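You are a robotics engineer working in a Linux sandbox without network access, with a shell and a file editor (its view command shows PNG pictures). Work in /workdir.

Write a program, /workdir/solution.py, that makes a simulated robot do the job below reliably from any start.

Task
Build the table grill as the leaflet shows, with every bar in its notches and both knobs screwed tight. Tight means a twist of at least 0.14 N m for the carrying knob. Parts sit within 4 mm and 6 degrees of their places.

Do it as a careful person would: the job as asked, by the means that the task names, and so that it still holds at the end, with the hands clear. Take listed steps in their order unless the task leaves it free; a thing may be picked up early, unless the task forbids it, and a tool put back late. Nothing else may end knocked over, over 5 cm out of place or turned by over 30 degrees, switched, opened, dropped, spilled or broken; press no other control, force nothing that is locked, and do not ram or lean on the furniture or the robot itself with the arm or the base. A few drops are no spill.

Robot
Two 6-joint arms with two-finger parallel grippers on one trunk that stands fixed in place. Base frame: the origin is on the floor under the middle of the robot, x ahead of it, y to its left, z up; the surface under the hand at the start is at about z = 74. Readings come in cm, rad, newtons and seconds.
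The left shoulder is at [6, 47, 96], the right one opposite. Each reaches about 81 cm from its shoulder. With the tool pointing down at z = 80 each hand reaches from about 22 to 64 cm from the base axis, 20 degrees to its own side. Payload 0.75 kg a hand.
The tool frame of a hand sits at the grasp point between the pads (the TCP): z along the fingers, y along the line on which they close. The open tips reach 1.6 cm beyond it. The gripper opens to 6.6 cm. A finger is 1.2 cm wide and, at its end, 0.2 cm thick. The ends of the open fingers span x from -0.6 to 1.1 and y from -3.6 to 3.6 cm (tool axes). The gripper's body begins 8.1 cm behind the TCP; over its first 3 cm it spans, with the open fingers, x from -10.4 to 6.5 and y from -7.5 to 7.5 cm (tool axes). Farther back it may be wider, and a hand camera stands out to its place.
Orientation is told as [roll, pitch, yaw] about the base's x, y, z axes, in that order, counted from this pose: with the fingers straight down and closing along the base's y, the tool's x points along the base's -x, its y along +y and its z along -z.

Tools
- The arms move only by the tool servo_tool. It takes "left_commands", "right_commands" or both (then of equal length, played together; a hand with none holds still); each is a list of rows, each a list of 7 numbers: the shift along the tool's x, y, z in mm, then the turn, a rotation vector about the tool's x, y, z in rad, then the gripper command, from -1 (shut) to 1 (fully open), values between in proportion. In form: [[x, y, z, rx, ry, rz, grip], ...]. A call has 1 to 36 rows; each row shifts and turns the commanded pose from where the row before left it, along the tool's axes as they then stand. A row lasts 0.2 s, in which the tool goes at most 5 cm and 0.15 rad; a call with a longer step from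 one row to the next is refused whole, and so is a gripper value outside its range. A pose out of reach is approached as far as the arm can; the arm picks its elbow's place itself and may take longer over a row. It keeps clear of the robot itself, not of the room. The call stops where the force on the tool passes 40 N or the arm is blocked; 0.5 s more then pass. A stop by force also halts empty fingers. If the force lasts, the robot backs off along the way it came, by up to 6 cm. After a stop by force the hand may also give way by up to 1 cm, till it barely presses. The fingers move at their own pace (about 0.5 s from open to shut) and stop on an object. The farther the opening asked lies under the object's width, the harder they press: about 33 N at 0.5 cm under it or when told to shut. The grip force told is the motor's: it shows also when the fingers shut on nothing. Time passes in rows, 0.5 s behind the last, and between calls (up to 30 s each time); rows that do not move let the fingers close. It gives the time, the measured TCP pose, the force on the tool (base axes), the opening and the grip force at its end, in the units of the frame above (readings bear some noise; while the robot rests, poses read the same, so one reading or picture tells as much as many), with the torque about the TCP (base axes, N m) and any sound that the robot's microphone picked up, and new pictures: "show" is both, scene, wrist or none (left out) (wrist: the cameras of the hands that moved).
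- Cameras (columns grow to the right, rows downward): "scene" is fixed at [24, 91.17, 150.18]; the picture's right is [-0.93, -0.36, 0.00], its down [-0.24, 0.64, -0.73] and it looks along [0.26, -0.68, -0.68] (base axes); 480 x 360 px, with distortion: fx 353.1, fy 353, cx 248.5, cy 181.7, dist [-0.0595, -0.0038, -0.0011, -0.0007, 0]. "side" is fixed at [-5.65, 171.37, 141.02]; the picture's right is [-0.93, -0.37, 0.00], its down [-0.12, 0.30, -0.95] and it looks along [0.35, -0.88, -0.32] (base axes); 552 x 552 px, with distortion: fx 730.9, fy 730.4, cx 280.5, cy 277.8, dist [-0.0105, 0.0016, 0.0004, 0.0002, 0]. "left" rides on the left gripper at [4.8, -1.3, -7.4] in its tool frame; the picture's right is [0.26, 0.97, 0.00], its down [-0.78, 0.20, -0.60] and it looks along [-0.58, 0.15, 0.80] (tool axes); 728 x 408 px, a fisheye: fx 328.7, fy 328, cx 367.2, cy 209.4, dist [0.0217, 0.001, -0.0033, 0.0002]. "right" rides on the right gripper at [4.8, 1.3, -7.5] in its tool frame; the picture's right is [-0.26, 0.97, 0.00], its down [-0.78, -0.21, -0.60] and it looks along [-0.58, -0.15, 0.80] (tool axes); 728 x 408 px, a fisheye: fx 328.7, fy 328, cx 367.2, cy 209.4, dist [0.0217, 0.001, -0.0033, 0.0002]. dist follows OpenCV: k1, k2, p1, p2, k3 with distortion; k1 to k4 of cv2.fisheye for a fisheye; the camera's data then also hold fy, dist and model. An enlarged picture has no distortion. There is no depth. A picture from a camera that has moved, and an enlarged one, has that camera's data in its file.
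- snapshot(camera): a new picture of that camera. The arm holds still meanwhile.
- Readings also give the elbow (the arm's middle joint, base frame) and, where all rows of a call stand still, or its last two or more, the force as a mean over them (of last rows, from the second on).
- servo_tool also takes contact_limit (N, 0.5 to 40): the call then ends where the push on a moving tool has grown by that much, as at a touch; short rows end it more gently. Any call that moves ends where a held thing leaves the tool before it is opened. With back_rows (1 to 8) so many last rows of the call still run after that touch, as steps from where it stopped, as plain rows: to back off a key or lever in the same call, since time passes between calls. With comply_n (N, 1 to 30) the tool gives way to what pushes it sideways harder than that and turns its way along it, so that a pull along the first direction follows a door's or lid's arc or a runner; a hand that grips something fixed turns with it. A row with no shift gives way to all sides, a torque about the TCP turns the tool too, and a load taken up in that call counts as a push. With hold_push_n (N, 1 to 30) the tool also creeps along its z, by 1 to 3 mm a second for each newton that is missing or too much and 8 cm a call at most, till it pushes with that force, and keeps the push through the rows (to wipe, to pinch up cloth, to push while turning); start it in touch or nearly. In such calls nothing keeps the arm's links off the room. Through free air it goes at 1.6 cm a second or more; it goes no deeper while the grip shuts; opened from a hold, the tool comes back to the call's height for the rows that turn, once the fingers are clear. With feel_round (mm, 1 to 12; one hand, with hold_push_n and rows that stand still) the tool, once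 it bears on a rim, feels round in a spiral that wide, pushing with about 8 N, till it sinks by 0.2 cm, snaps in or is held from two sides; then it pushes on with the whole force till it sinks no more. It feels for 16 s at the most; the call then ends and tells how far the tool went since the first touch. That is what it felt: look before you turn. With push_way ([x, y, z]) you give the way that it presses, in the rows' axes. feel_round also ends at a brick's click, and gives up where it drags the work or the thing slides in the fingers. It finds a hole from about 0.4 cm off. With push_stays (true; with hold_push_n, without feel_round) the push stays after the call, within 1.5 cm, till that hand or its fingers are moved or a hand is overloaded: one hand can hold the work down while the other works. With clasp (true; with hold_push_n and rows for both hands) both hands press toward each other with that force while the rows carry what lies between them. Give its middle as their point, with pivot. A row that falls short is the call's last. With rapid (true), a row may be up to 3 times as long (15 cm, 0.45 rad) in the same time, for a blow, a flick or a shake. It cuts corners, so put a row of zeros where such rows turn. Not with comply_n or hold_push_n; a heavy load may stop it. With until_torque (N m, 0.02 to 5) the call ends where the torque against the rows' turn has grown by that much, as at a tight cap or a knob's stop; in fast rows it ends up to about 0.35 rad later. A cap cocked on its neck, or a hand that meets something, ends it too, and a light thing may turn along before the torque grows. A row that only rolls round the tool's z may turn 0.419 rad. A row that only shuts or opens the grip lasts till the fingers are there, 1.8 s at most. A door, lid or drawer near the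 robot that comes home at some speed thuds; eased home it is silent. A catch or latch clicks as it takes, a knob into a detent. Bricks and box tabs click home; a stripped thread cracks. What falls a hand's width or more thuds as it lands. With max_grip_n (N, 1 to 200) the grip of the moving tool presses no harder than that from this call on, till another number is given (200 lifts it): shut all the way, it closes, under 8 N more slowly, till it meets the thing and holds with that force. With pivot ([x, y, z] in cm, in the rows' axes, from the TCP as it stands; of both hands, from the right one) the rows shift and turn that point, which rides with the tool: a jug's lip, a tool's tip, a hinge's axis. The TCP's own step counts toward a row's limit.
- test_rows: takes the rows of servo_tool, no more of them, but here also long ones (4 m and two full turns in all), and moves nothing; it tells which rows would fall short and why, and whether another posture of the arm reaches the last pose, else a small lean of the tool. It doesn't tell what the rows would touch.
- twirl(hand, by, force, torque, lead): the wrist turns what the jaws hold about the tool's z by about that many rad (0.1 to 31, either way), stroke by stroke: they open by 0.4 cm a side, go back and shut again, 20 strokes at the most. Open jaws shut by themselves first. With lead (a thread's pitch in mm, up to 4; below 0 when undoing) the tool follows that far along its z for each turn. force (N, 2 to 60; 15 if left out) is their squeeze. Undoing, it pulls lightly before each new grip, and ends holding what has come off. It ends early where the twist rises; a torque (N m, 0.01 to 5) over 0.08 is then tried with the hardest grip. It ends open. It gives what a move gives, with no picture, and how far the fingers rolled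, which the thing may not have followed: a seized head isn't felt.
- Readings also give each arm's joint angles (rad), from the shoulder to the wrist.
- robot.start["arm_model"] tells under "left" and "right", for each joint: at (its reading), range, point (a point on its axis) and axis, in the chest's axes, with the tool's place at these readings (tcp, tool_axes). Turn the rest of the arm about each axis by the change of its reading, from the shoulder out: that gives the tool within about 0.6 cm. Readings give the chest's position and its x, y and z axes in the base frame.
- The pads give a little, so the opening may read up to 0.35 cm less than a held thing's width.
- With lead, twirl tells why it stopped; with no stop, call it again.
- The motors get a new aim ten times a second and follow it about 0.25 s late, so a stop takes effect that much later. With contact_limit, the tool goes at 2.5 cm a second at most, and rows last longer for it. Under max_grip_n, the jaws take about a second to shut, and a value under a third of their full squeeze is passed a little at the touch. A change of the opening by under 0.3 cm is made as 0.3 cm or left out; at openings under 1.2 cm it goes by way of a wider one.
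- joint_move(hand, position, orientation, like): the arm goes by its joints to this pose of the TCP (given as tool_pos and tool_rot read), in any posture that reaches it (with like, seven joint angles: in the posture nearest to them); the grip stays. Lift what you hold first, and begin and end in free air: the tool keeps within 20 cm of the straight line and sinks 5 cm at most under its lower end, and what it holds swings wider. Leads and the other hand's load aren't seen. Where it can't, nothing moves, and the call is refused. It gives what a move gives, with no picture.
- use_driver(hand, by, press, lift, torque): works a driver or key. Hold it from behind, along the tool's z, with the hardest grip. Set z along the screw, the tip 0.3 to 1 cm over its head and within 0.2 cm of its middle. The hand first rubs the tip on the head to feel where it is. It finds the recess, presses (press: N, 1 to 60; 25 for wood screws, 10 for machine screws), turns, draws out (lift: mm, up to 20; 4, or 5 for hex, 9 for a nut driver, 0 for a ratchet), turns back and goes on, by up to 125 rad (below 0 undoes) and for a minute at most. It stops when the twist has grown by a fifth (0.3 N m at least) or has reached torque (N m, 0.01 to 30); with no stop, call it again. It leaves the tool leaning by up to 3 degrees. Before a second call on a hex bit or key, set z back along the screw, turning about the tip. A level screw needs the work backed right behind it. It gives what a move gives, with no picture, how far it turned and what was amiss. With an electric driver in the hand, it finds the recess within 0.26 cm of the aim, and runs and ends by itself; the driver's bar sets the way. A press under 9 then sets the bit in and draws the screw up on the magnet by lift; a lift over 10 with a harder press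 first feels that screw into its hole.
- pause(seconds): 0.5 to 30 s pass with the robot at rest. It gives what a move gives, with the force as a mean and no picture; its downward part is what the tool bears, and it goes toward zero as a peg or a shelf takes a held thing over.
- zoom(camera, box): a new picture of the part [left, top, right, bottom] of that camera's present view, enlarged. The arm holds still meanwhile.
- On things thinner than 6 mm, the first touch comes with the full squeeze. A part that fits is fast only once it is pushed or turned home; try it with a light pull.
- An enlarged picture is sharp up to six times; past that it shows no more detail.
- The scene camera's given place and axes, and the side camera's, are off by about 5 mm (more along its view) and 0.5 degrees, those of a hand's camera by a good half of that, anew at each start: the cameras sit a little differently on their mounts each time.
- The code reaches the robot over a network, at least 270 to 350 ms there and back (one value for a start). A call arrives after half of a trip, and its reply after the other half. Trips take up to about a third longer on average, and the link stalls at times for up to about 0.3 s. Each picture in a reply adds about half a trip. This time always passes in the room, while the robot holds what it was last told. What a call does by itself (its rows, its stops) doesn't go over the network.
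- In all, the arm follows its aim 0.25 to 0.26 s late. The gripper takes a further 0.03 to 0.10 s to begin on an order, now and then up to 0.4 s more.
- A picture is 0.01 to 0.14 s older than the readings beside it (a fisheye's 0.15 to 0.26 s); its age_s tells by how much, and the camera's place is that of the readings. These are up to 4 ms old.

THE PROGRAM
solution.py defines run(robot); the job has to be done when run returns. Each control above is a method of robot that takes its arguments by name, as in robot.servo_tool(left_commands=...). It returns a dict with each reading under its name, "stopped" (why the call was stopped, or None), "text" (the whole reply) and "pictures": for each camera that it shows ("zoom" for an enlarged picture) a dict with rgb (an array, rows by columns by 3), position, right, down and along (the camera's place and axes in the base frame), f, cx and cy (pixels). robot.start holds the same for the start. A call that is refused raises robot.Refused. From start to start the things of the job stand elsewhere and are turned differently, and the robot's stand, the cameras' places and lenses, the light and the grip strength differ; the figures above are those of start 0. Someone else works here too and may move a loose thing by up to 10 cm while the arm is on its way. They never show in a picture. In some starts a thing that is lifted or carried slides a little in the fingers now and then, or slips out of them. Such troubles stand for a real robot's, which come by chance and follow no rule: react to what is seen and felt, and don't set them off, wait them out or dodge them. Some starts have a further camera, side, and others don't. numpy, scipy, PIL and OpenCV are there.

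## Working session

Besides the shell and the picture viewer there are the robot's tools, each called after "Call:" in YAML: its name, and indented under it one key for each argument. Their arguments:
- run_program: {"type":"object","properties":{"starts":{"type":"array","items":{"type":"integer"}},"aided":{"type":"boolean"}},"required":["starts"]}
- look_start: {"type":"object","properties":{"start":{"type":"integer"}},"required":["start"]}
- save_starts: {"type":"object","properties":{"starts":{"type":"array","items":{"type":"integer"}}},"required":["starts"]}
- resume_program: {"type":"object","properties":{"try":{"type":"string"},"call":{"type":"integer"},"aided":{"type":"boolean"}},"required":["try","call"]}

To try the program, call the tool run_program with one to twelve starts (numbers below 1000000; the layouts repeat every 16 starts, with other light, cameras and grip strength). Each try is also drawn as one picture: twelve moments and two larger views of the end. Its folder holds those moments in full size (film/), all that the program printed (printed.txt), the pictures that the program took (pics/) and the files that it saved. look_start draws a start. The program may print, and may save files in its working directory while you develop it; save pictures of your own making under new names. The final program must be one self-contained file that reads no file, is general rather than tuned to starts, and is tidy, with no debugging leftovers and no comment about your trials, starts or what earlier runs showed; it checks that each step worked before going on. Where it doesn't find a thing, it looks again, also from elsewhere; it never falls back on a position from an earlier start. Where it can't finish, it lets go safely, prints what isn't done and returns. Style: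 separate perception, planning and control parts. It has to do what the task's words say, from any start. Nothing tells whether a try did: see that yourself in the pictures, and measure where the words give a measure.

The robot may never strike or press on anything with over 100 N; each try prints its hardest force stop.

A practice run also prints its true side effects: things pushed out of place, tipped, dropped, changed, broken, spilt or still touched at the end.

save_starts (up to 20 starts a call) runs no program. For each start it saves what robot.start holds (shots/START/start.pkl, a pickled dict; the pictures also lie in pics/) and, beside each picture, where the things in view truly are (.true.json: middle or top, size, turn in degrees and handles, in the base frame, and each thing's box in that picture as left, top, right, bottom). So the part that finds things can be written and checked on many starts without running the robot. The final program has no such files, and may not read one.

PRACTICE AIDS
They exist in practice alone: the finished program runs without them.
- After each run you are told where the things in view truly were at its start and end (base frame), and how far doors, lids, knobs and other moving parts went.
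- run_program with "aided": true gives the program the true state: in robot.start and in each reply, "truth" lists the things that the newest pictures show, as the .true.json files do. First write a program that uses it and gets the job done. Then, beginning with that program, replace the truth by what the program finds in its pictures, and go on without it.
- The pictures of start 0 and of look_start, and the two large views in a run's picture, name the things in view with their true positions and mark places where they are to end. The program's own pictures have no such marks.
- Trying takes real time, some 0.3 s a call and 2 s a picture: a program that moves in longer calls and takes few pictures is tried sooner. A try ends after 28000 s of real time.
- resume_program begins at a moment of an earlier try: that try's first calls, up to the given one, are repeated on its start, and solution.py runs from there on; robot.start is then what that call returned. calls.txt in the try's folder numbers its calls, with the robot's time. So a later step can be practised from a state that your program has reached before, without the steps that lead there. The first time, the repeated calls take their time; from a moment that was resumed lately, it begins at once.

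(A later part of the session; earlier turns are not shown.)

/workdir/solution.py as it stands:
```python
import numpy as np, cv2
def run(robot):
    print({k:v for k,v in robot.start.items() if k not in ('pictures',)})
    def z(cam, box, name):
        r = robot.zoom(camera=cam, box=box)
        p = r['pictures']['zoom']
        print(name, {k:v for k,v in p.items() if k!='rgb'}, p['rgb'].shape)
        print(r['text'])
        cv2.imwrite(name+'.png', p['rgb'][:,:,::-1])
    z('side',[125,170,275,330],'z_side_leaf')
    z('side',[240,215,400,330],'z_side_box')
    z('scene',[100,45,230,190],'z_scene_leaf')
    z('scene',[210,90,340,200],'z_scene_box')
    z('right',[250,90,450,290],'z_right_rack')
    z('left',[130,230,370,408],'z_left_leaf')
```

View /workdir/m0.png

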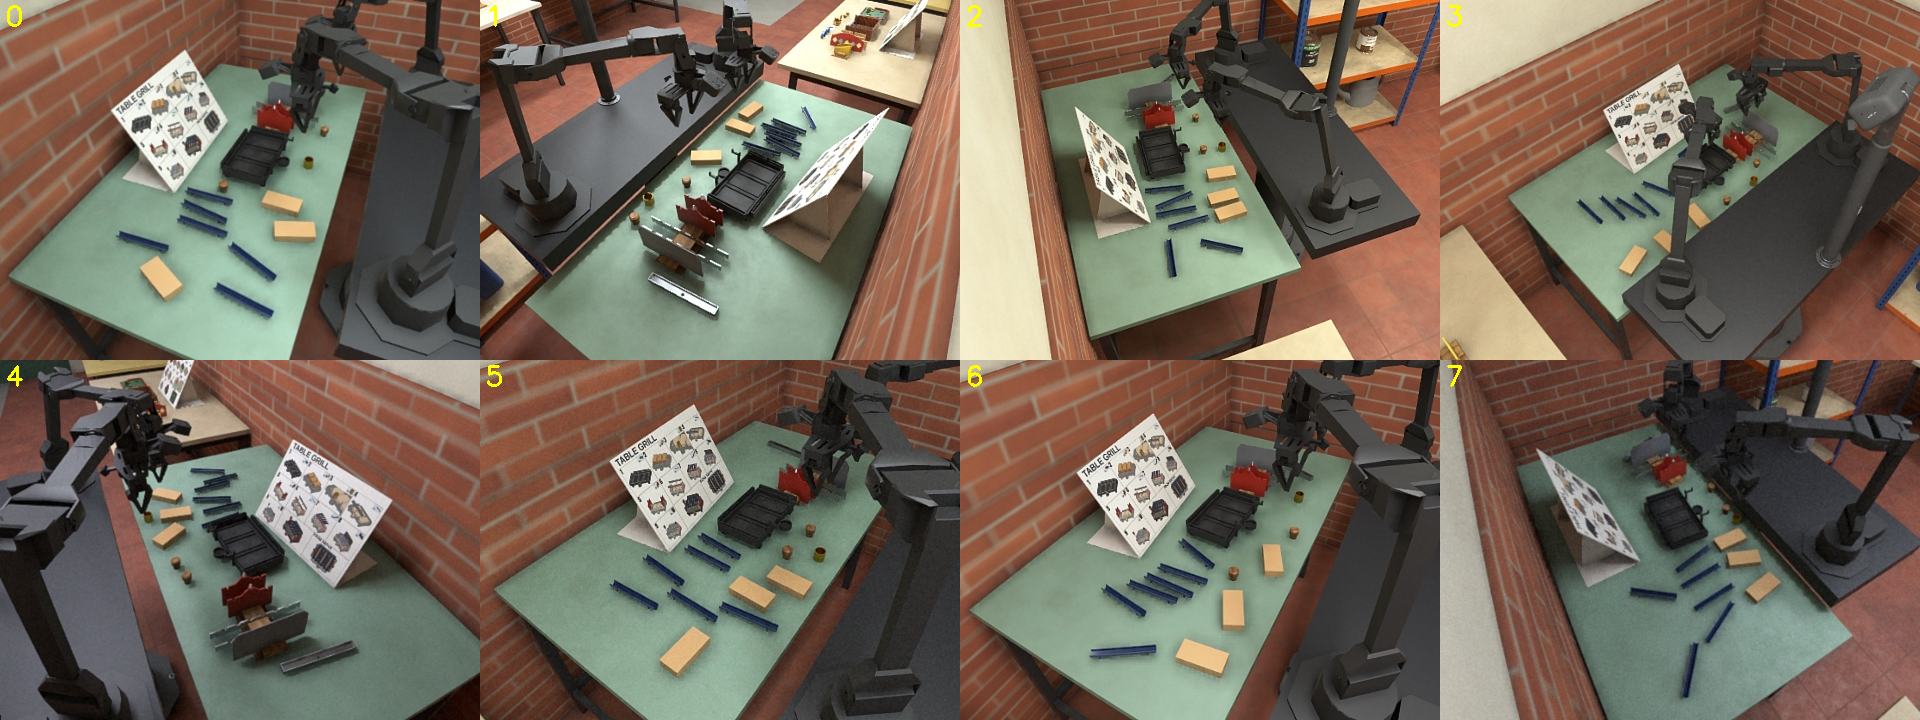

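View /workdir/m1.png

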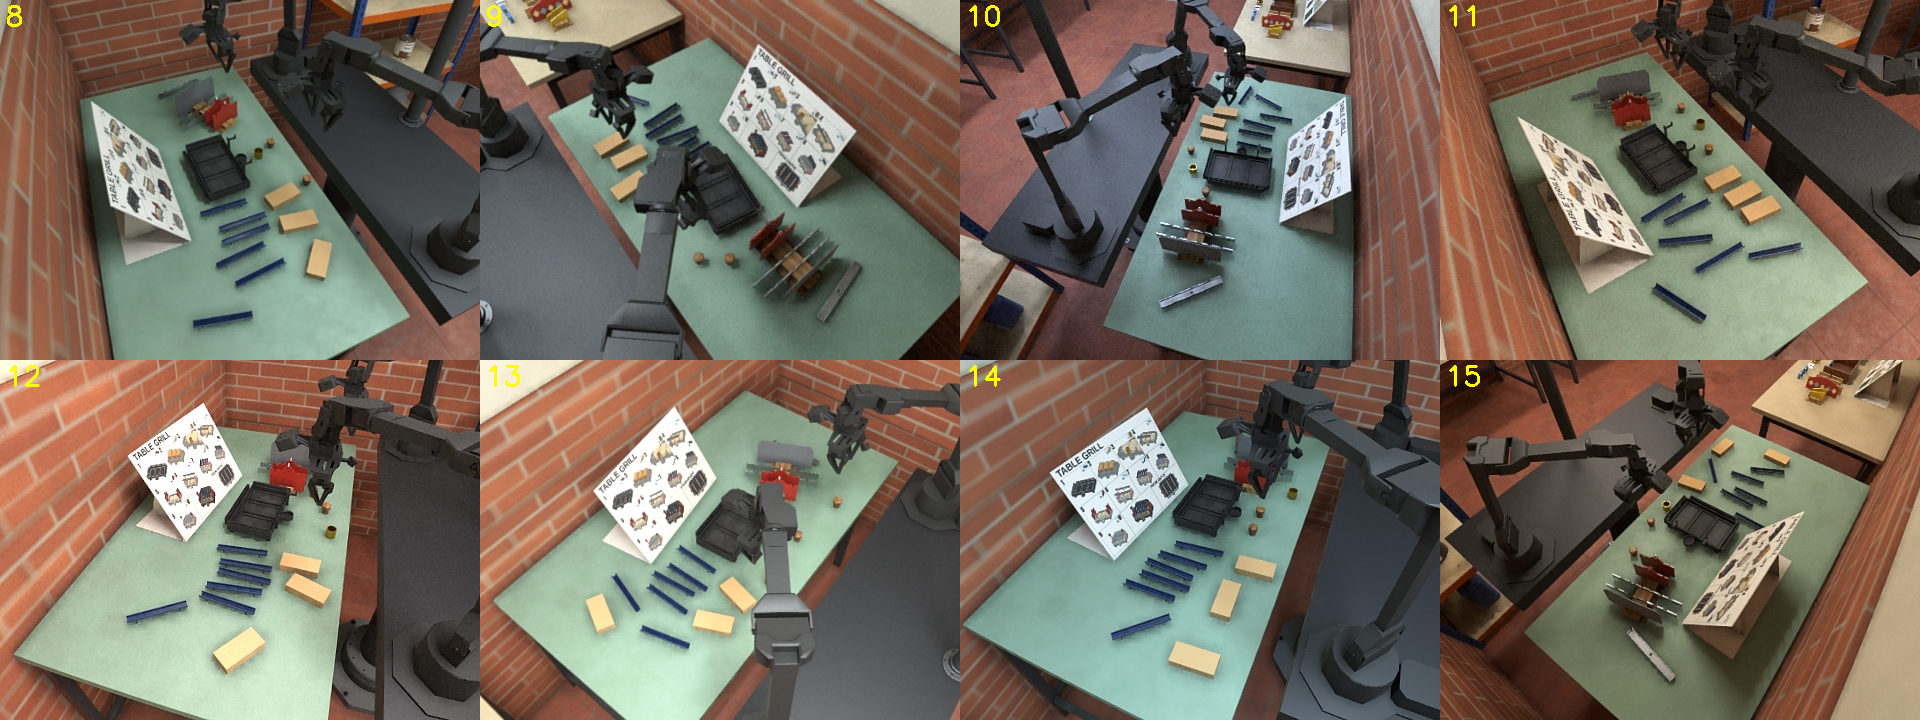

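```bash
cd /workdir; mkdir -p dev; cat > dev/base0.py <<'EOF'
import numpy as np, cv2, pickle, time
from scipy.spatial.transform import Rotation as Rot
R0=np.diag([-1.,1.,-1.])
def rpy2R(r): return Rot.from_euler('xyz',r).as_matrix()@R0
def R2rpy(R): return Rot.from_matrix(R@R0.T).as_euler('xyz')
class H:
    def __init__(s,robot):
        s.r=robot; s.last=robot.start; s.g={'left':1.,'right':1.}; s.log=[]
    def pose(s,h): return np.array(s.last[h+'_tool_pos']),rpy2R(s.last[h+'_tool_rot'])
    def rows(s,h,p,R,step=3.,ang=.12):
        p0,Ra=s.pose(h); rv=Rot.from_matrix(Ra.T@R).as_rotvec()
        n=int(max(1,np.ceil(np.linalg.norm(p-p0)/step),np.ceil(np.linalg.norm(rv)/ang)))
        rows=[];Rc=Ra
        for i in range(n):
            rows.append([float(v) for v in list(Rc.T@(p-p0)/n*10)+list(rv/n)]+[s.g[h]]); Rc=Rc@Rot.from_rotvec(rv/n).as_matrix()
        return rows
    def go(s,h,p,rpy,**k):
        p=np.array(p,float); R=rpy2R(rpy)
        rows=s.rows(h,p,R)
        for i in range(0,len(rows),36):
            s.last=s.r.servo_tool(**{h+'_commands':rows[i:i+36]},**k)
        print('go',h,p,rpy,'->',s.last[h+'_tool_pos'],s.last[h+'_tool_rot'],s.last[h+'_force'],s.last['stopped'])
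    def snap(s,cam,name):
        r=s.r.snapshot(camera=cam); p=r['pictures'][cam]; s.keep(name,p,r); return p
    def zoom(s,cam,box,name):
        r=s.r.zoom(camera=cam,box=[int(b) for b in box]); p=r['pictures']['zoom']; s.keep(name,p,r); return p
    def keep(s,name,p,r):
        cv2.imwrite(name+'.png',p['rgb'][:,:,::-1])
        pickle.dump(dict(pic=p,last={k:v for k,v in s.last.items() if k!='pictures'},r={k:v for k,v in r.items() if k!='pictures'}),open(name+'.pkl','wb'))
EOF
cat dev/base0.py > solution.py; cat >> solution.py <<'EOF'
def run(robot):
    h=H(robot)
    h.go('left',[44,10,108],[0,0,0]); print(h.last['text'])
    h.go('left',[44,10,108],[0,0,0])
    h.go('left',[44,10,108],[0,0,0])
    h.snap('left','a0')
    h.go('left',[52,10,106],[0,-0.55,0])
    h.snap('left','a1')
    print(h.r.snapshot(camera='left').keys())
    h.zoom('left',[250,20,490,260],'a1z')
    h.go('left',[52,10,112],[0,-0.7,0])
    h.snap('left','a2')
    h.zoom('left',[250,0,490,240],'a2z')
EOF
```

```text
(no output)
```

Call:
run_program:
  starts: [0]
  aided: true

```text
start 0: the program ran to its end; ended at 10 s after 11 calls; force stops 0; side effects: none; picture: runs/003_start0/film.png
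truly, at the start (base frame, cm): grill firebox middle [53.2, 4.9, 78.1], turned -91.0 degrees; fire brick middle [60.3, 56.4, 75.3], turned 64.0 degrees; fire brick middle [34.2, 30.7, 75.3], turned -71.0 degrees; fire brick middle [40.4, 22.0, 75.3], turned -91.0 degrees; end frame middle [54.5, -12.4, 80.4], turned -6.0 degrees; notched bearer middle [53.6, -21.0, 76.2], turned -6.0 degrees; end frame middle [54.0, -16.7, 80.4], turned -6.0 degrees; notched bearer middle [53.2, -25.0, 76.2], turned -6.0 degrees; grill bar middle [41.7, 43.7, 75.0], turned 69.0 degrees; grill bar middle [70.9, 48.5, 75.0], turned 93.0 degrees; grill bar middle [58.5, 38.0, 75.0], turned -93.0 degrees; grill bar middle [60.4, 33.0, 75.0], turned -99.0 degrees; grill bar middle [61.7, 26.9, 75.0], turned -90.0 degrees; grill bar middle [39.7, 54.4, 75.0], turned 82.0 degrees; grease cup middle [37.7, 1.6, 75.6], turned 165.0 degrees; grease gutter middle [55.6, -43.2, 74.8], turned -158.0 degrees
truly, at the end (base frame, cm): grill firebox middle [53.2, 4.9, 78.1], turned -91.0 degrees; fire brick middle [60.3, 56.4, 75.3], turned 64.0 degrees; fire brick middle [34.2, 30.7, 75.3], turned -71.0 degrees; fire brick middle [40.4, 22.0, 75.3], turned -91.0 degrees; end frame middle [54.5, -12.4, 80.4], turned -6.0 degrees; notched bearer middle [53.6, -21.0, 76.2], turned -6.0 degrees; end frame middle [54.0, -16.7, 80.4], turned -6.0 degrees; notched bearer middle [53.2, -25.0, 76.2], turned -6.0 degrees; grill bar middle [41.7, 43.7, 75.0], turned 69.0 degrees; grill bar middle [70.9, 48.5, 75.0], turned 93.0 degrees; grill bar middle [58.5, 38.0, 75.0], turned -93.0 degrees; grill bar middle [60.4, 33.0, 75.0], turned -99.0 degrees; grill bar middle [61.7, 26.9, 75.0], turned -90.0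 degrees; grill bar middle [39.7, 54.4, 75.0], turned 82.0 degrees; grease cup middle [37.7, 1.6, 75.6], turned 165.0 degrees; grease gutter middle [55.6, -43.2, 74.8], turned -158.0 degrees
go left [ 44.  10. 108.] [0, 0, 0] -> [43.2, 11.3, 107.86] [-0.002, -0.005, 0.0] [-2.2, 2.6, -2.1] None
clock: 1.8
left_tool_pos: [43.2, 11.3, 107.86]
left_tool_rot: [-0.002, -0.005, 0.0]
left_force: [-2.2, 2.6, -2.1]
left_ft_torque: [-0.06, -0.09, -0.01]
left_finger_gap: 6.59
left_grip_force: 0.1
left_joint angles: [0.764, 0.777, 0.0, 0.288, -0.002, 2.075, 0.764]
left_elbow: [24.2, 29.5, 113.21]
left hand out of reach, approached as far as the arm can: row 5 (row 5: the arm is stretched; short by 1.5 cm and 0.0 rad)
right_tool_pos: [33.87, -10.22, 104.76]
right_tool_rot: [-0.01, 0.007, 0.0]
right_force: [-2.4, -2.9, -1.4]
right_ft_torque: [0.06, 0.0, 0.03]
right_finger_gap: 6.59
right_grip_force: 0.1
right_joint angles: [0.923, 0.377, 0.0, 1.093, 0.0, 1.686, 0.922]
right_elbow: [16.0, -33.79, 121.7]
left joints allow a turn about the tool's z of: [3.665, -2.269]
chest position: [0.01, -0.01, 95.99]
chest axes: [[1.0, 0.0, 0.0], [0.0, 1.0, 0.0], [0.0, 0.0, 1.0]]
go left [ 44.  10. 108.] [0, 0, 0] -> [43.22, 11.21, 107.83] [-0.002, -0.007, 0.0] [-2.2, 1.9, -0.2] None
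go left [ 44.  10. 108.] [0, 0, 0] -> [43.2, 11.19, 107.83] [-0.002, -0.007, 0.0] [-1.3, 0.3, 0.1] None
go left [ 52.  10. 106.] [0, -0.55, 0] -> [51.99, 9.75, 103.64] [0.028, -0.513, -0.017] [5.8, -6.2, 1.8] None
dict_keys(['stopped', 'text', 'taken', 'truth', 'pictures'])
go left [ 52.  10. 112.] [0, -0.7, 0] -> [52.17, 10.06, 111.62] [0.002, -0.698, 0.0] [0.3, -0.5, -1.8] None
```

```bash
cd /workdir; python3 -c "
import cv2,numpy as np
d='runs/003_start0/'
a=[cv2.imread(d+n+'.png') for n in ['a0','a1','a2']]
cv2.imwrite('v.png',np.vstack(a))"
```

```text
(no output)
```

View /workdir/v.png

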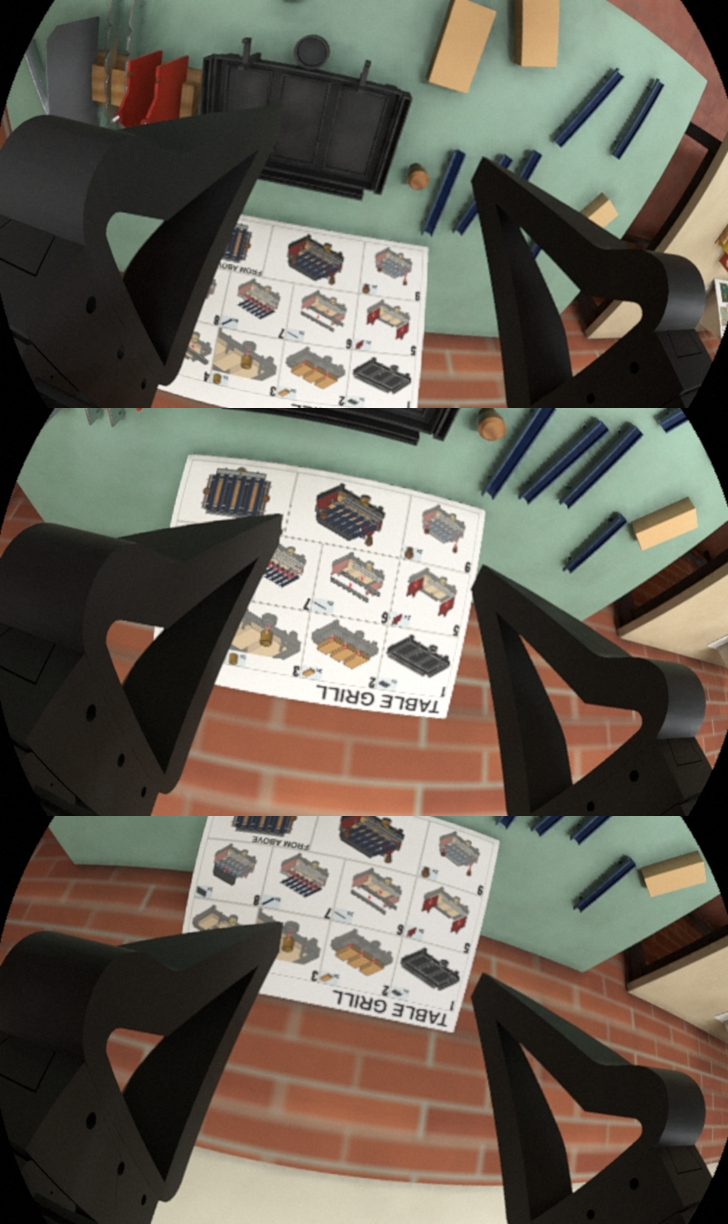

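```bash
cd /workdir; cat dev/base0.py > solution.py; cat >> solution.py <<'EOF'
def run(robot):
    h=H(robot)
    h.go('left',[52,10,106],[0,-0.55,0])
    h.go('left',[52,10,104],[0,-0.55,0])
    h.snap('left','a1')
    for i,(u,v) in enumerate([(420,245),(345,240),(430,175),(357,170),(440,115),(350,105),(235,85)]):
        h.zoom('left',[u-55,v-55,u+55,v+55],'p%d'%i)
    h.go('left',[50,-4,101],[0,-0.65,-0.1])
    h.snap('left','a2')
    for i,(u,v) in enumerate([(420,215),(345,210),(430,145),(357,140),(440,85),(350,70)]):
        h.zoom('left',[u-55,v-55,u+55,v+55],'q%d'%i)
EOF
```

```text
(no output)
```

Call:
run_program:
  starts: [0]

```text
start 0: the program ran to its end; ended at 13 s after 18 calls; force stops 0; side effects: none; picture: runs/004_start0/film.png
truly, at the start (base frame, cm): grill firebox middle [53.2, 4.9, 78.1], turned -91.0 degrees; fire brick middle [60.3, 56.4, 75.3], turned 64.0 degrees; fire brick middle [34.2, 30.7, 75.3], turned -71.0 degrees; fire brick middle [40.4, 22.0, 75.3], turned -91.0 degrees; end frame middle [54.5, -12.4, 80.4], turned -6.0 degrees; notched bearer middle [53.6, -21.0, 76.2], turned -6.0 degrees; end frame middle [54.0, -16.7, 80.4], turned -6.0 degrees; notched bearer middle [53.2, -25.0, 76.2], turned -6.0 degrees; grill bar middle [41.7, 43.7, 75.0], turned 69.0 degrees; grill bar middle [70.9, 48.5, 75.0], turned 93.0 degrees; grill bar middle [58.5, 38.0, 75.0], turned -93.0 degrees; grill bar middle [60.4, 33.0, 75.0], turned -99.0 degrees; grill bar middle [61.7, 26.9, 75.0], turned -90.0 degrees; grill bar middle [39.7, 54.4, 75.0], turned 82.0 degrees; grease cup middle [37.7, 1.6, 75.6], turned 165.0 degrees; grease gutter middle [55.6, -43.2, 74.8], turned -158.0 degrees
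truly, at the end (base frame, cm): grill firebox middle [53.2, 4.9, 78.1], turned -91.0 degrees; fire brick middle [60.3, 56.4, 75.3], turned 64.0 degrees; fire brick middle [34.2, 30.7, 75.3], turned -71.0 degrees; fire brick middle [40.4, 22.0, 75.3], turned -91.0 degrees; end frame middle [54.5, -12.4, 80.4], turned -6.0 degrees; notched bearer middle [53.6, -21.0, 76.2], turned -6.0 degrees; end frame middle [54.0, -16.7, 80.4], turned -6.0 degrees; notched bearer middle [53.2, -25.0, 76.2], turned -6.0 degrees; grill bar middle [41.7, 43.7, 75.0], turned 69.0 degrees; grill bar middle [70.9, 48.5, 75.0], turned 93.0 degrees; grill bar middle [58.5, 38.0, 75.0], turned -93.0 degrees; grill bar middle [60.4, 33.0, 75.0], turned -99.0 degrees; grill bar middle [61.7, 26.9, 75.0], turned -90.0 degrees; grill bar middle [39.7, 54.4, 75.0], turned 82.0 degrees; grease cup middle [37.7, 1.6, 75.6], turned 165.0 degrees; grease gutter middle [55.6, -43.2, 74.8], turned -158.0 degrees
go left [ 52.  10. 106.] [0, -0.55, 0] -> [51.74, 10.36, 106.36] [0.002, -0.543, 0.002] [-3.7, 4.3, -2.8] None
go left [ 52.  10. 104.] [0, -0.55, 0] -> [52.23, 9.75, 104.12] [-0.007, -0.555, 0.0] [1.0, -1.4, 2.2] None
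go left [ 50.  -4. 101.] [0, -0.65, -0.1] -> [50.8, 0.45, 101.65] [-0.007, -0.623, -0.063] [-1.2, 1.9, 0.3] None
```

```bash
cd /workdir; python3 -c "
import cv2,numpy as np
d='runs/004_start0/'
L=lambda n:cv2.resize(cv2.imread(d+n+'.png')[::-1,::-1],(600,600))
cv2.imwrite('v.png',np.vstack([np.hstack([L('p%d'%i) for i in (0,1,2)]),np.hstack([L('p%d'%i) for i in (3,4,5)])]))
cv2.imwrite('v2.png',np.vstack([np.hstack([L('q%d'%i) for i in (0,1,2)]),np.hstack([L('q%d'%i) for i in (3,4,5)])]))"
```

```text
(no output)
```

View /workdir/v.png

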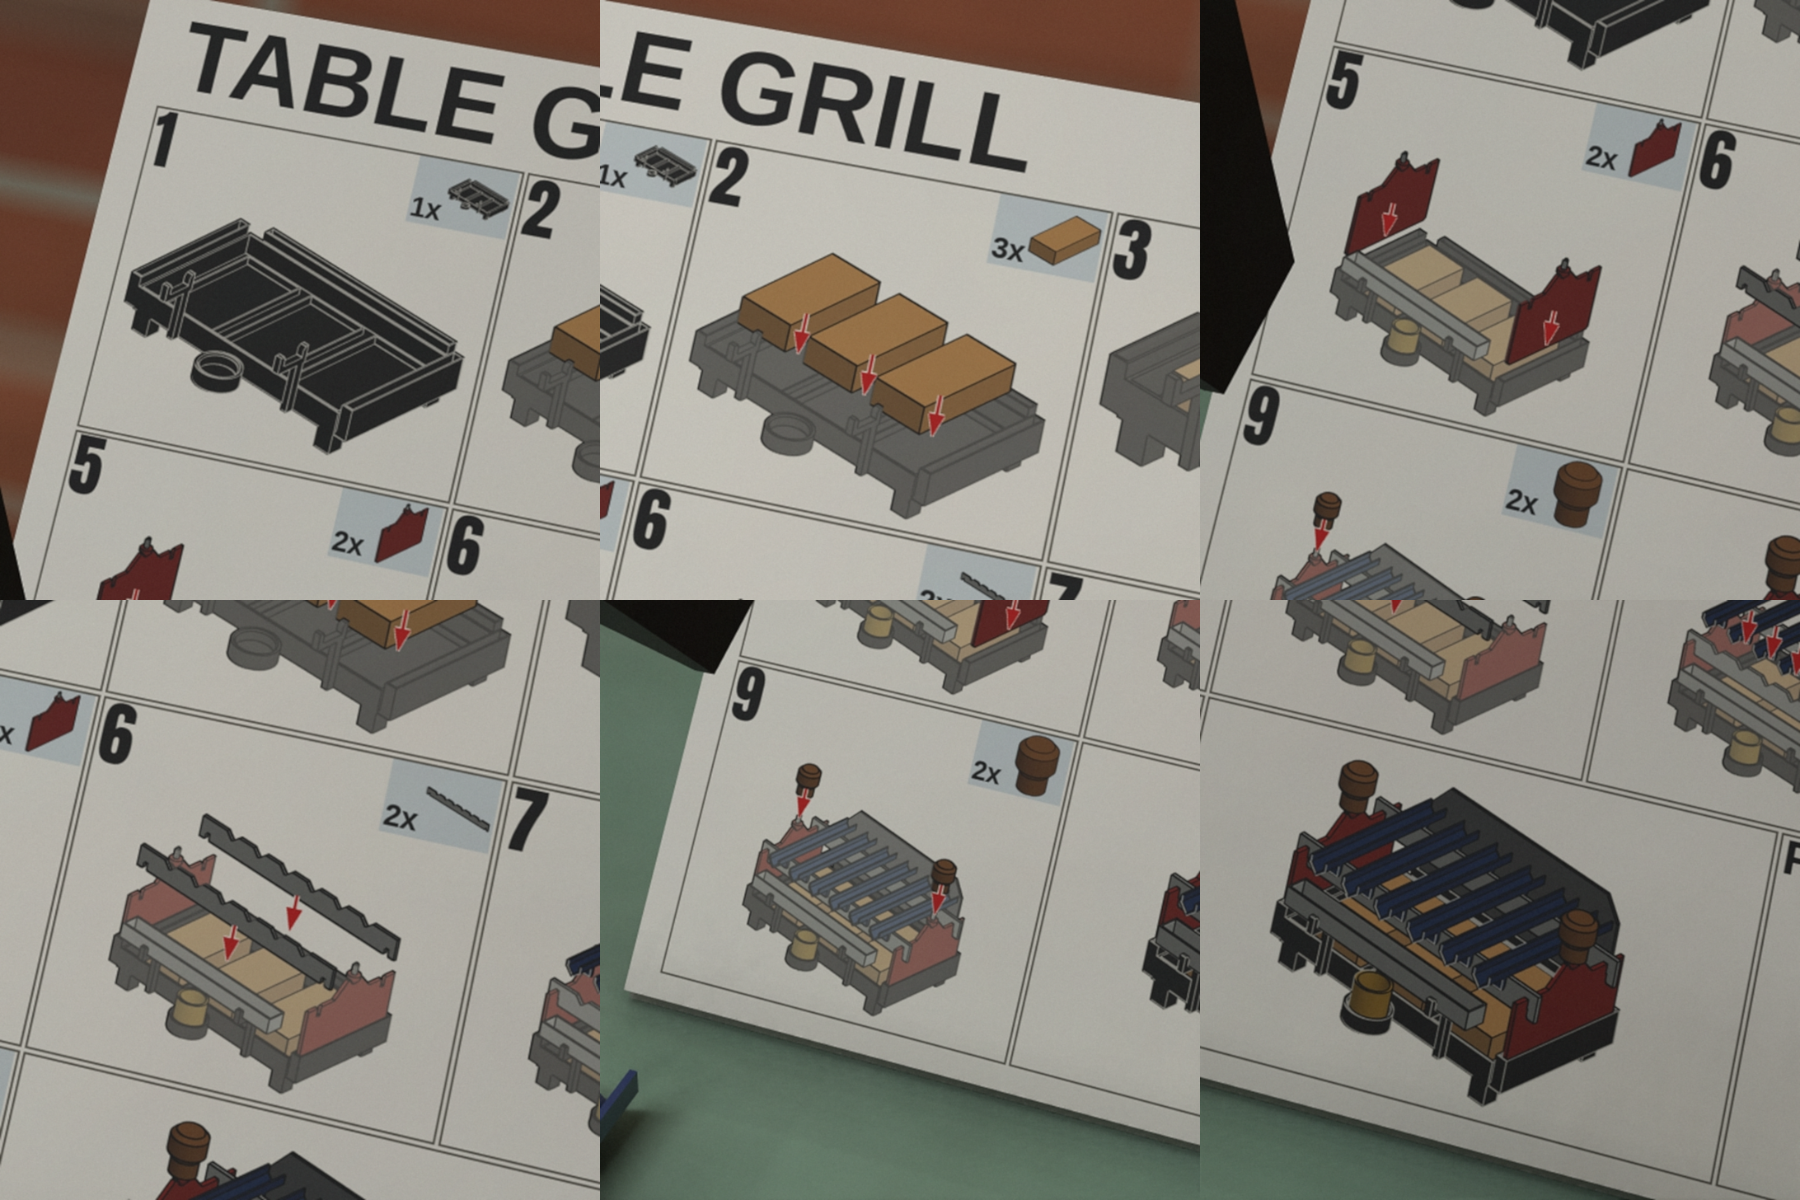

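View /workdir/v2.png

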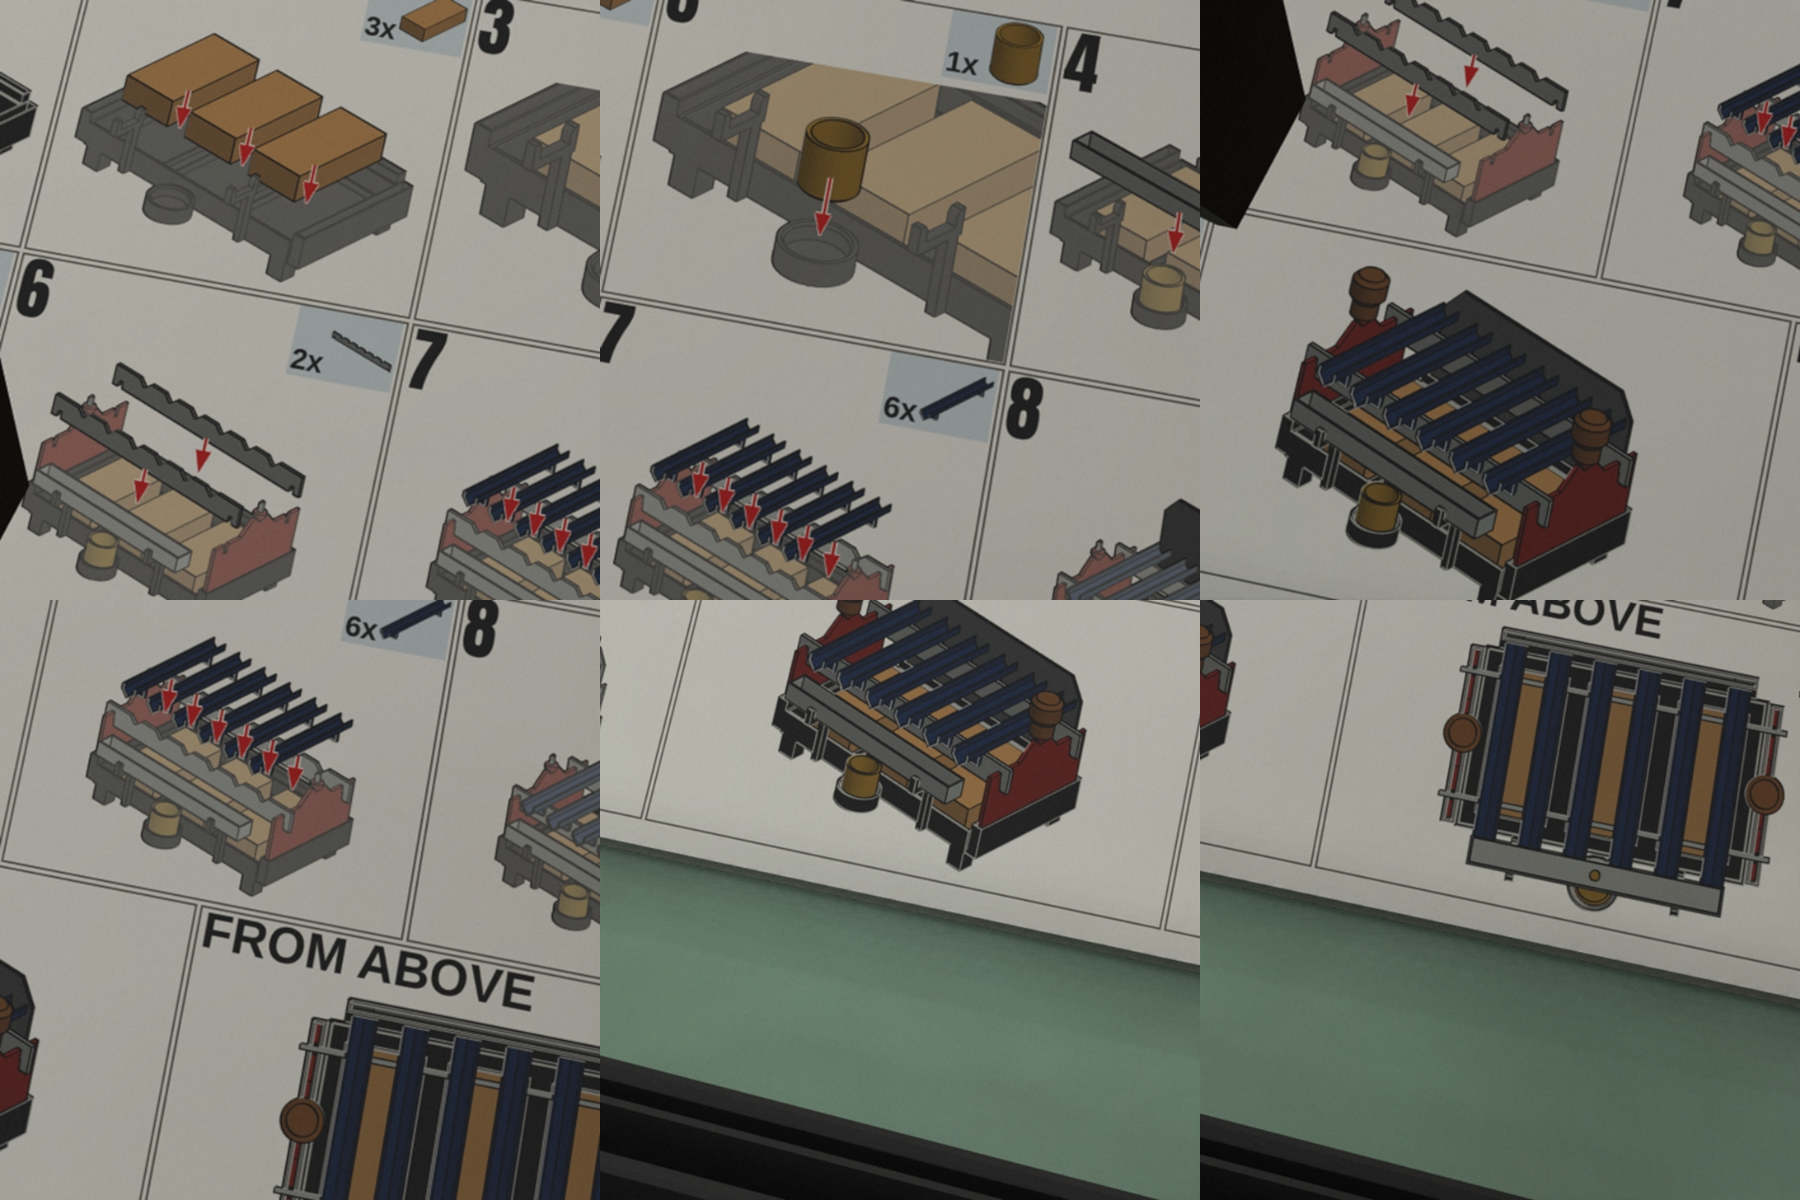

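```bash
cd /workdir; cat > dev/base0.py <<'EOF'
import numpy as np, cv2, pickle, time
from scipy.spatial.transform import Rotation as Rot
R0=np.diag([-1.,1.,-1.])
def rpy2R(r): return Rot.from_euler('xyz',r).as_matrix()@R0
def R2rpy(R): return Rot.from_matrix(R@R0.T).as_euler('xyz')
def Rx(a): c,s=np.cos(a),np.sin(a); return np.array([[1,0,0],[0,c,-s],[0,s,c]])
def Ry(a): c,s=np.cos(a),np.sin(a); return np.array([[c,0,s],[0,1,0],[-s,0,c]])
def Rz(a): c,s=np.cos(a),np.sin(a); return np.array([[c,-s,0],[s,c,0],[0,0,1]])
SG={'left':-1,'right':1}
SH={'left':np.array([6,47,96.]),'right':np.array([6,-47,96.])}
def fk(h,q):
    s=SG[h]; A=Rz(s*q[0]); R=A@Ry(q[1]+q[3])@Rz(s*q[4])@Ry(q[5])@Rz(s*q[6])
    return SH[h]+A@(Ry(q[1])@[6,0,30]+Ry(q[1]+q[3])@[0,0,30])+20*R[:,2],R
def ik(h,p,R):
    s=SG[h]; w=p-20*R[:,2]-SH[h]; az=np.arctan2(w[1],w[0]); r=np.hypot(w[0],w[1]); d=np.linalg.norm(w)
    a,b=np.hypot(6,30),30.
    c=(d*d-a*a-b*b)/(2*a*b)
    if c>0.985: return None
    e=np.arccos(c); off=np.arctan2(6,30)
    q2=np.arctan2(r,w[2])-np.arctan2(b*np.sin(e),a+b*np.cos(e))-off; q4=e+off
    M=(Rz(az)@Ry(q2+q4)).T@R
    q6=np.arccos(np.clip(M[2,2],-1,1)); q5=np.arctan2(M[1,2],M[0,2]); q7=np.arctan2(M[2,1],-M[2,0])
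    if q6>2.15 or abs(q5)>3 or abs(q7)>3 or q2>1.2 or q2<-1.8: return None
    return np.array([s*az,q2,0,q4,s*q5,q6,s*q7])
CAMP={'left':np.array([4.8,-1.3,-7.4]),'right':np.array([4.8,1.3,-7.5])}
CAMR={'left':np.array([[.26,.97,0],[-.78,.20,-.6],[-.58,.15,.8]]).T,'right':np.array([[-.26,.97,0],[-.78,-.21,-.6],[-.58,-.15,.8]]).T}
for k in CAMR:
    u,_,vt=np.linalg.svd(CAMR[k]); CAMR[k]=u@vt
def fish(Xc):
    Xc=np.atleast_2d(Xc); r=np.hypot(Xc[:,0],Xc[:,1])+1e-9; t=np.arctan2(r,Xc[:,2]); td=t*(1+.0217*t**2+.001*t**4-.0033*t**6+.0002*t**8)
    return np.c_[367.2+328.7*td*Xc[:,0]/r,209.4+328*td*Xc[:,1]/r]
class H:
    def __init__(s,robot):
        s.r=robot; s.last=robot.start; s.g={'left':1.,'right':1.}; s.log=[]
    def pose(s,h): return np.array(s.last[h+'_tool_pos']),rpy2R(s.last[h+'_tool_rot'])
    def rows(s,h,p,R,step=3.,ang=.12):
        p0,Ra=s.pose(h); rv=Rot.from_matrix(Ra.T@R).as_rotvec()
        n=int(max(1,np.ceil(np.linalg.norm(p-p0)/step),np.ceil(np.linalg.norm(rv)/ang)))
        rows=[];Rc=Ra
        for i in range(n):
            rows.append([float(v) for v in list(Rc.T@(p-p0)/n*10)+list(rv/n)]+[s.g[h]]); Rc=Rc@Rot.from_rotvec(rv/n).as_matrix()
        return rows
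    def go(s,h,p,rpy,quiet=False,**k):
        p=np.array(p,float); R=rpy2R(rpy) if np.ndim(rpy)==1 else rpy
        rows=s.rows(h,p,R)
        for i in range(0,len(rows),36):
            s.last=s.r.servo_tool(**{h+'_commands':rows[i:i+36]},**k)
        if not quiet: print('go',h,p.round(2),R2rpy(R).round(3),'->',s.last[h+'_tool_pos'],s.last[h+'_tool_rot'],s.last[h+'_force'],s.last['stopped'])
    def snap(s,cam,name):
        r=s.r.snapshot(camera=cam); p=r['pictures'][cam]; s.keep(name,p,r,cam); return p
    def zoom(s,cam,box,name):
        r=s.r.zoom(camera=cam,box=[int(b) for b in box]); p=r['pictures']['zoom']; s.keep(name,p,r,cam); return p
    def zoomat(s,h,X,half,name):
        p,R=s.pose(h); u,v=fish(CAMR[h].T@(R.T@(np.array(X)-p)-CAMP[h]))[0]
        u=np.clip(u,half,728-half); v=np.clip(v,half,408-half)
        return s.zoom(h,[u-half,v-half,u+half,v+half],name)
    def view(s,h,X,az,el,dist,zmin=88):
        """camera at azimuth az, elevation el (deg) seen from X"""
        az,el=np.radians([az,el]); d=-np.array([np.cos(az)*np.cos(el),np.sin(az)*np.cos(el),np.sin(el)])
        c=np.array(X)-dist*d; best=None
        v=CAMR[h]@np.array([0.03,0.02,1.]); v/=np.linalg.norm(v)
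        A=Rot.align_vectors([d],[v])[0].as_matrix()
        for a in np.arange(0,6.28,.1):
            R=Rot.from_rotvec(d*a).as_matrix()@A; p=c-R@CAMP[h]; q=ik(h,p,R)
            if q is None or p[2]<zmin or (p-20*R[:,2])[2]<zmin+8: continue
            cost=np.linalg.norm(Rot.from_matrix(R@R0.T).as_rotvec())+.3*abs(q[4])
            if best is None or cost<best[0]: best=(cost,p,R)
        if best is None: print('no view',h,X,np.degrees([az,el]),dist); return False
        s.go(h,best[1],best[2],quiet=True); s.go(h,best[1],best[2],quiet=True); return True
    def keep(s,name,p,r,cam):
        cv2.imwrite(name+'.png',p['rgb'][:,:,::-1])
        pickle.dump(dict(cam=cam,pic=p,last={k:v for k,v in s.last.items() if k!='pictures'},r={k:v for k,v in r.items() if k!='pictures'}),open(name+'.pkl','wb'))
EOF
python3 - <<'EOF'
import sys; sys.path.insert(0,'/workdir/dev')
from base0 import *
for s in range(4):
    st=pickle.load(open(f'/workdir/shots/{s}/start.pkl','rb'))
    for h in SG:
        p,R=fk(h,st['arm_model'][h]['at']); print(p.round(2),st[h+'_tool_pos'],R2rpy(R).round(3),st[h+'_tool_rot'], ik(h,p,R).round(3))
        pc=st['pictures'][h]; Rt=rpy2R(st[h+'_tool_rot'])
        print('   ',(Rt.T@(pc['position']-st[h+'_tool_pos'])).round(3),(Rt.T@np.c_[pc['right'],pc['down'],pc['along']]).T.round(4).tolist(), pc['cx'],pc['cy'],pc['dist'])
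EOF
cat dev/base0.py > solution.py; cat >> solution.py <<'EOF'
def run(robot):
    h=H(robot)
    h.go('right',[25,-35,108],[0,0,0])
    X=np.array([42.5,-1.7,77])
    for i,(az,el,d) in enumerate([(180,85,33),(180,55,30),(135,45,30),(90,45,30),(90,70,30)]):
        if h.view('left',X,az,el,d):
            h.snap('left','L%d'%i); h.zoomat('left',X,150,'L%dz'%i)
            if i in (0,1,3):
                h.zoomat('left',X+[-8,0,2],65,'L%da'%i)
                h.zoomat('left',X+[5,9,0],65,'L%db'%i)
    h.go('left',[25,35,108],[0,0,0])
    for i,(az,el,d) in enumerate([(-90,80,30),(-135,50,30),(-90,55,30)]):
        if h.view('right',X,az,el,d,92):
            h.snap('right','R%d'%i); h.zoomat('right',X,150,'R%dz'%i)
EOF
```

```text
[ 36.74  20.08 103.98] [36.7, 20.12, 104.03] [ 0.009  0.009 -0.002] [0.009, 0.009, 0.0] [ 7.200e-01  1.750e-01  0.000e+00  1.414e+00 -1.000e-03  1.566e+00
  7.180e-01]
    [ 4.847 -1.293 -7.399] [[0.2556, 0.9667, 0.0006], [-0.7752, 0.2054, -0.5974], [-0.5776, 0.1522, 0.802]] 367.2 209.4 [ 0.0217  0.001  -0.0033  0.0002]
[ 33.91 -10.13 104.69] [33.89, -10.17, 104.73] [-0.01   0.007  0.002] [-0.009, 0.005, 0.002] [ 0.923  0.377  0.     1.093 -0.     1.683  0.921]
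    [ 4.755  1.371 -7.609] [[-0.2567, 0.9665, 0.0015], [-0.7761, -0.2052, -0.5963], [-0.576, -0.1542, 0.8028]] 367.2 209.4 [ 0.0217  0.001  -0.0033  0.0002]
[32.76 13.5  99.7 ] [32.73, 13.53, 99.73] [ 0.01   0.008 -0.003] [0.011, 0.007, -0.002] [ 0.897  0.255  0.     1.443 -0.     1.456  0.894]
    [ 4.829 -1.288 -7.441] [[0.2571, 0.9664, 0.0003], [-0.7754, 0.2065, -0.5968], [-0.5768, 0.1531, 0.8024]] 367.2 209.4 [ 0.0217  0.001  -0.0033  0.0002]
[ 31.8  -15.66 104.62] [31.77, -15.67, 104.64] [-0.01   0.008  0.002] [-0.009, 0.007, 0.002] [0.882 0.165 0.    1.405 0.    1.584 0.88 ]
    [ 4.761  1.321 -7.609] [[-0.2557, 0.9667, 0.0002], [-0.776, -0.2051, -0.5964], [-0.5766, -0.1527, 0.8026]] 367.2 209.4 [ 0.0217  0.001  -0.0033  0.0002]
[ 33.72  10.92 104.02] [33.71, 10.95, 104.06] [ 0.011  0.009 -0.002] [0.01, 0.009, -0.002] [9.150e-01 3.470e-01 0.000e+00 1.162e+00 1.000e-03 1.647e+00 9.140e-01]
    [ 4.874 -1.305 -7.42 ] [[0.2573, 0.9663, -0.0005], [-0.7753, 0.206, -0.597], [-0.5768, 0.154, 0.8022]] 367.2 209.4 [ 0.0217  0.001  -0.0033  0.0002]
[ 37.79 -18.   100.89] [37.76, -18.05, 100.94] [-0.01   0.011  0.002] [-0.01, 0.01, 0.002] [0.739 0.257 0.    1.4   0.    1.499 0.737]
    [ 4.753  1.374 -7.567] [[-0.2561, 0.9666, -0.0001], [-0.7762, -0.2057, -0.5961], [-0.5762, -0.1525, 0.8029]] 367.2 209.4 [ 0.0217  0.001  -0.0033  0.0002]
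[ 34.53   7.92 103.  ] [34.53, 7.96, 103.05] [ 0.011  0.007 -0.001] [0.01, 0.007, 0.0] [ 9.400e-01  4.640e-01  0.000e+00  1.012e+00 -1.000e-03  1.679e+00
  9.390e-01]
    [ 4.872 -1.326 -7.42 ] [[0.2559, 0.9667, -0.0], [-0.7752, 0.2052, -0.5975], [-0.5775, 0.1529, 0.8019]] 367.2 209.4 [ 0.0217  0.001  -0.0033  0.0002]
[ 36.18 -20.98 101.7 ] [36.17, -21.01, 101.72] [-0.01   0.011  0.002] [-0.01, 0.01, 0.002] [ 7.120e-01  1.470e-01  0.000e+00  1.528e+00 -1.000e-03  1.482e+00
  7.100e-01]
    [ 4.783  1.334 -7.586] [[-0.2568, 0.9665, 0.001], [-0.7758, -0.2055, -0.5967], [-0.5764, -0.1539, 0.8026]] 367.2 209.4 [ 0.0217  0.001  -0.0033  0.0002]
```

Call:
run_program:
  starts: [3]
  aided: true

```text
start 3: the program ran to its end; ended at 46 s after 40 calls; force stops 0; side effects: none; picture: runs/005_start3/film.png
truly, at the start (base frame, cm): grill firebox middle [40.6, -1.7, 78.1], turned -89.0 degrees; fire brick middle [28.8, 47.0, 75.3], turned -161.0 degrees; fire brick middle [25.5, 33.0, 75.3], turned 91.0 degrees; fire brick middle [26.9, 16.7, 75.3], turned -99.0 degrees; end frame middle [40.0, -18.5, 80.4], turned 0.0 degrees; notched bearer middle [40.0, -27.1, 76.2], turned 0.0 degrees; end frame middle [40.0, -22.8, 80.4], turned 0.0 degrees; notched bearer middle [40.0, -31.1, 76.2], turned 0.0 degrees; grill bar middle [53.0, 37.9, 75.0], turned -90.0 degrees; grill bar middle [57.7, 45.5, 75.0], turned 92.0 degrees; grill bar middle [48.1, 32.6, 75.0], turned -80.0 degrees; grill bar middle [45.3, 27.1, 75.0], turned -89.0 degrees; grill bar middle [55.6, -7.5, 75.0], turned -175.0 degrees; grill bar middle [47.5, 18.3, 75.0], turned 110.0 degrees; grease cup middle [23.3, -12.7, 75.6], turned 45.0 degrees; grease gutter middle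 [59.2, -45.5, 74.8], turned 76.0 degrees
truly, at the end (base frame, cm): grill firebox middle [40.6, -1.7, 78.1], turned -89.0 degrees; fire brick middle [28.8, 47.0, 75.3], turned -161.0 degrees; fire brick middle [25.5, 33.0, 75.3], turned 91.0 degrees; fire brick middle [26.9, 16.7, 75.3], turned -99.0 degrees; end frame middle [40.0, -18.5, 80.4], turned 0.0 degrees; notched bearer middle [40.0, -27.1, 76.2], turned 0.0 degrees; end frame middle [40.0, -22.8, 80.4], turned 0.0 degrees; notched bearer middle [40.0, -31.1, 76.2], turned 0.0 degrees; grill bar middle [53.0, 37.9, 75.0], turned -90.0 degrees; grill bar middle [57.7, 45.5, 75.0], turned 92.0 degrees; grill bar middle [48.1, 32.6, 75.0], turned -80.0 degrees; grill bar middle [45.3, 27.1, 75.0], turned -89.0 degrees; grill bar middle [55.6, -7.5, 75.0], turned -175.0 degrees; grill bar middle [47.5, 18.3, 75.0], turned 110.0 degrees; grease cup middle [23.3, -12.7, 75.6], turned 45.0 degrees; grease gutter middle [59.2, -45.5, 74.8], turned 76.0 degrees
go right [ 25. -35. 108.] [0. 0. 0.] -> [25.22, -34.73, 108.0] [0.005, -0.002, 0.003] [1.5, 1.5, 1.3] None
go left [ 25.  35. 108.] [0. 0. 0.] -> [25.23, 34.75, 107.97] [-0.007, 0.019, -0.01] [2.1, -2.3, 1.5] None
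```

```bash
cd /workdir; cat > dev/sheet.py <<'EOF'
import sys,cv2,numpy as np
# usage: sheet.py dir cols size gamma names...
d=sys.argv[1]; cols=int(sys.argv[2]); sz=int(sys.argv[3]); g=float(sys.argv[4]); names=sys.argv[5:]
ims=[]
for n in names:
    im=cv2.imread(f'{d}/{n}.png' if not n.endswith(('.png','.jpg')) else f'{d}/{n}')
    if im is None: print('missing',n); continue
    im=(255*(im/255.)**g).astype(np.uint8)
    im=cv2.resize(im,(sz,int(sz*im.shape[0]/im.shape[1])),interpolation=cv2.INTER_AREA if sz<im.shape[1] else cv2.INTER_CUBIC)
    cv2.putText(im,n[-28:],(4,16),0,.55,(0,255,255),1); ims.append(im)
H=max(i.shape[0] for i in ims)
ims=[np.pad(i,((0,H-i.shape[0]),(0,0),(0,0))) for i in ims]
while len(ims)%cols: ims.append(np.zeros_like(ims[0]))
cv2.imwrite('/workdir/v.png',np.vstack([np.hstack(ims[i:i+cols]) for i in range(0,len(ims),cols)]))
EOF
python3 dev/sheet.py runs/005_start3 3 600 0.6 L0z L1z L3z L0a L1a L3a
```

```text
(no output)
```

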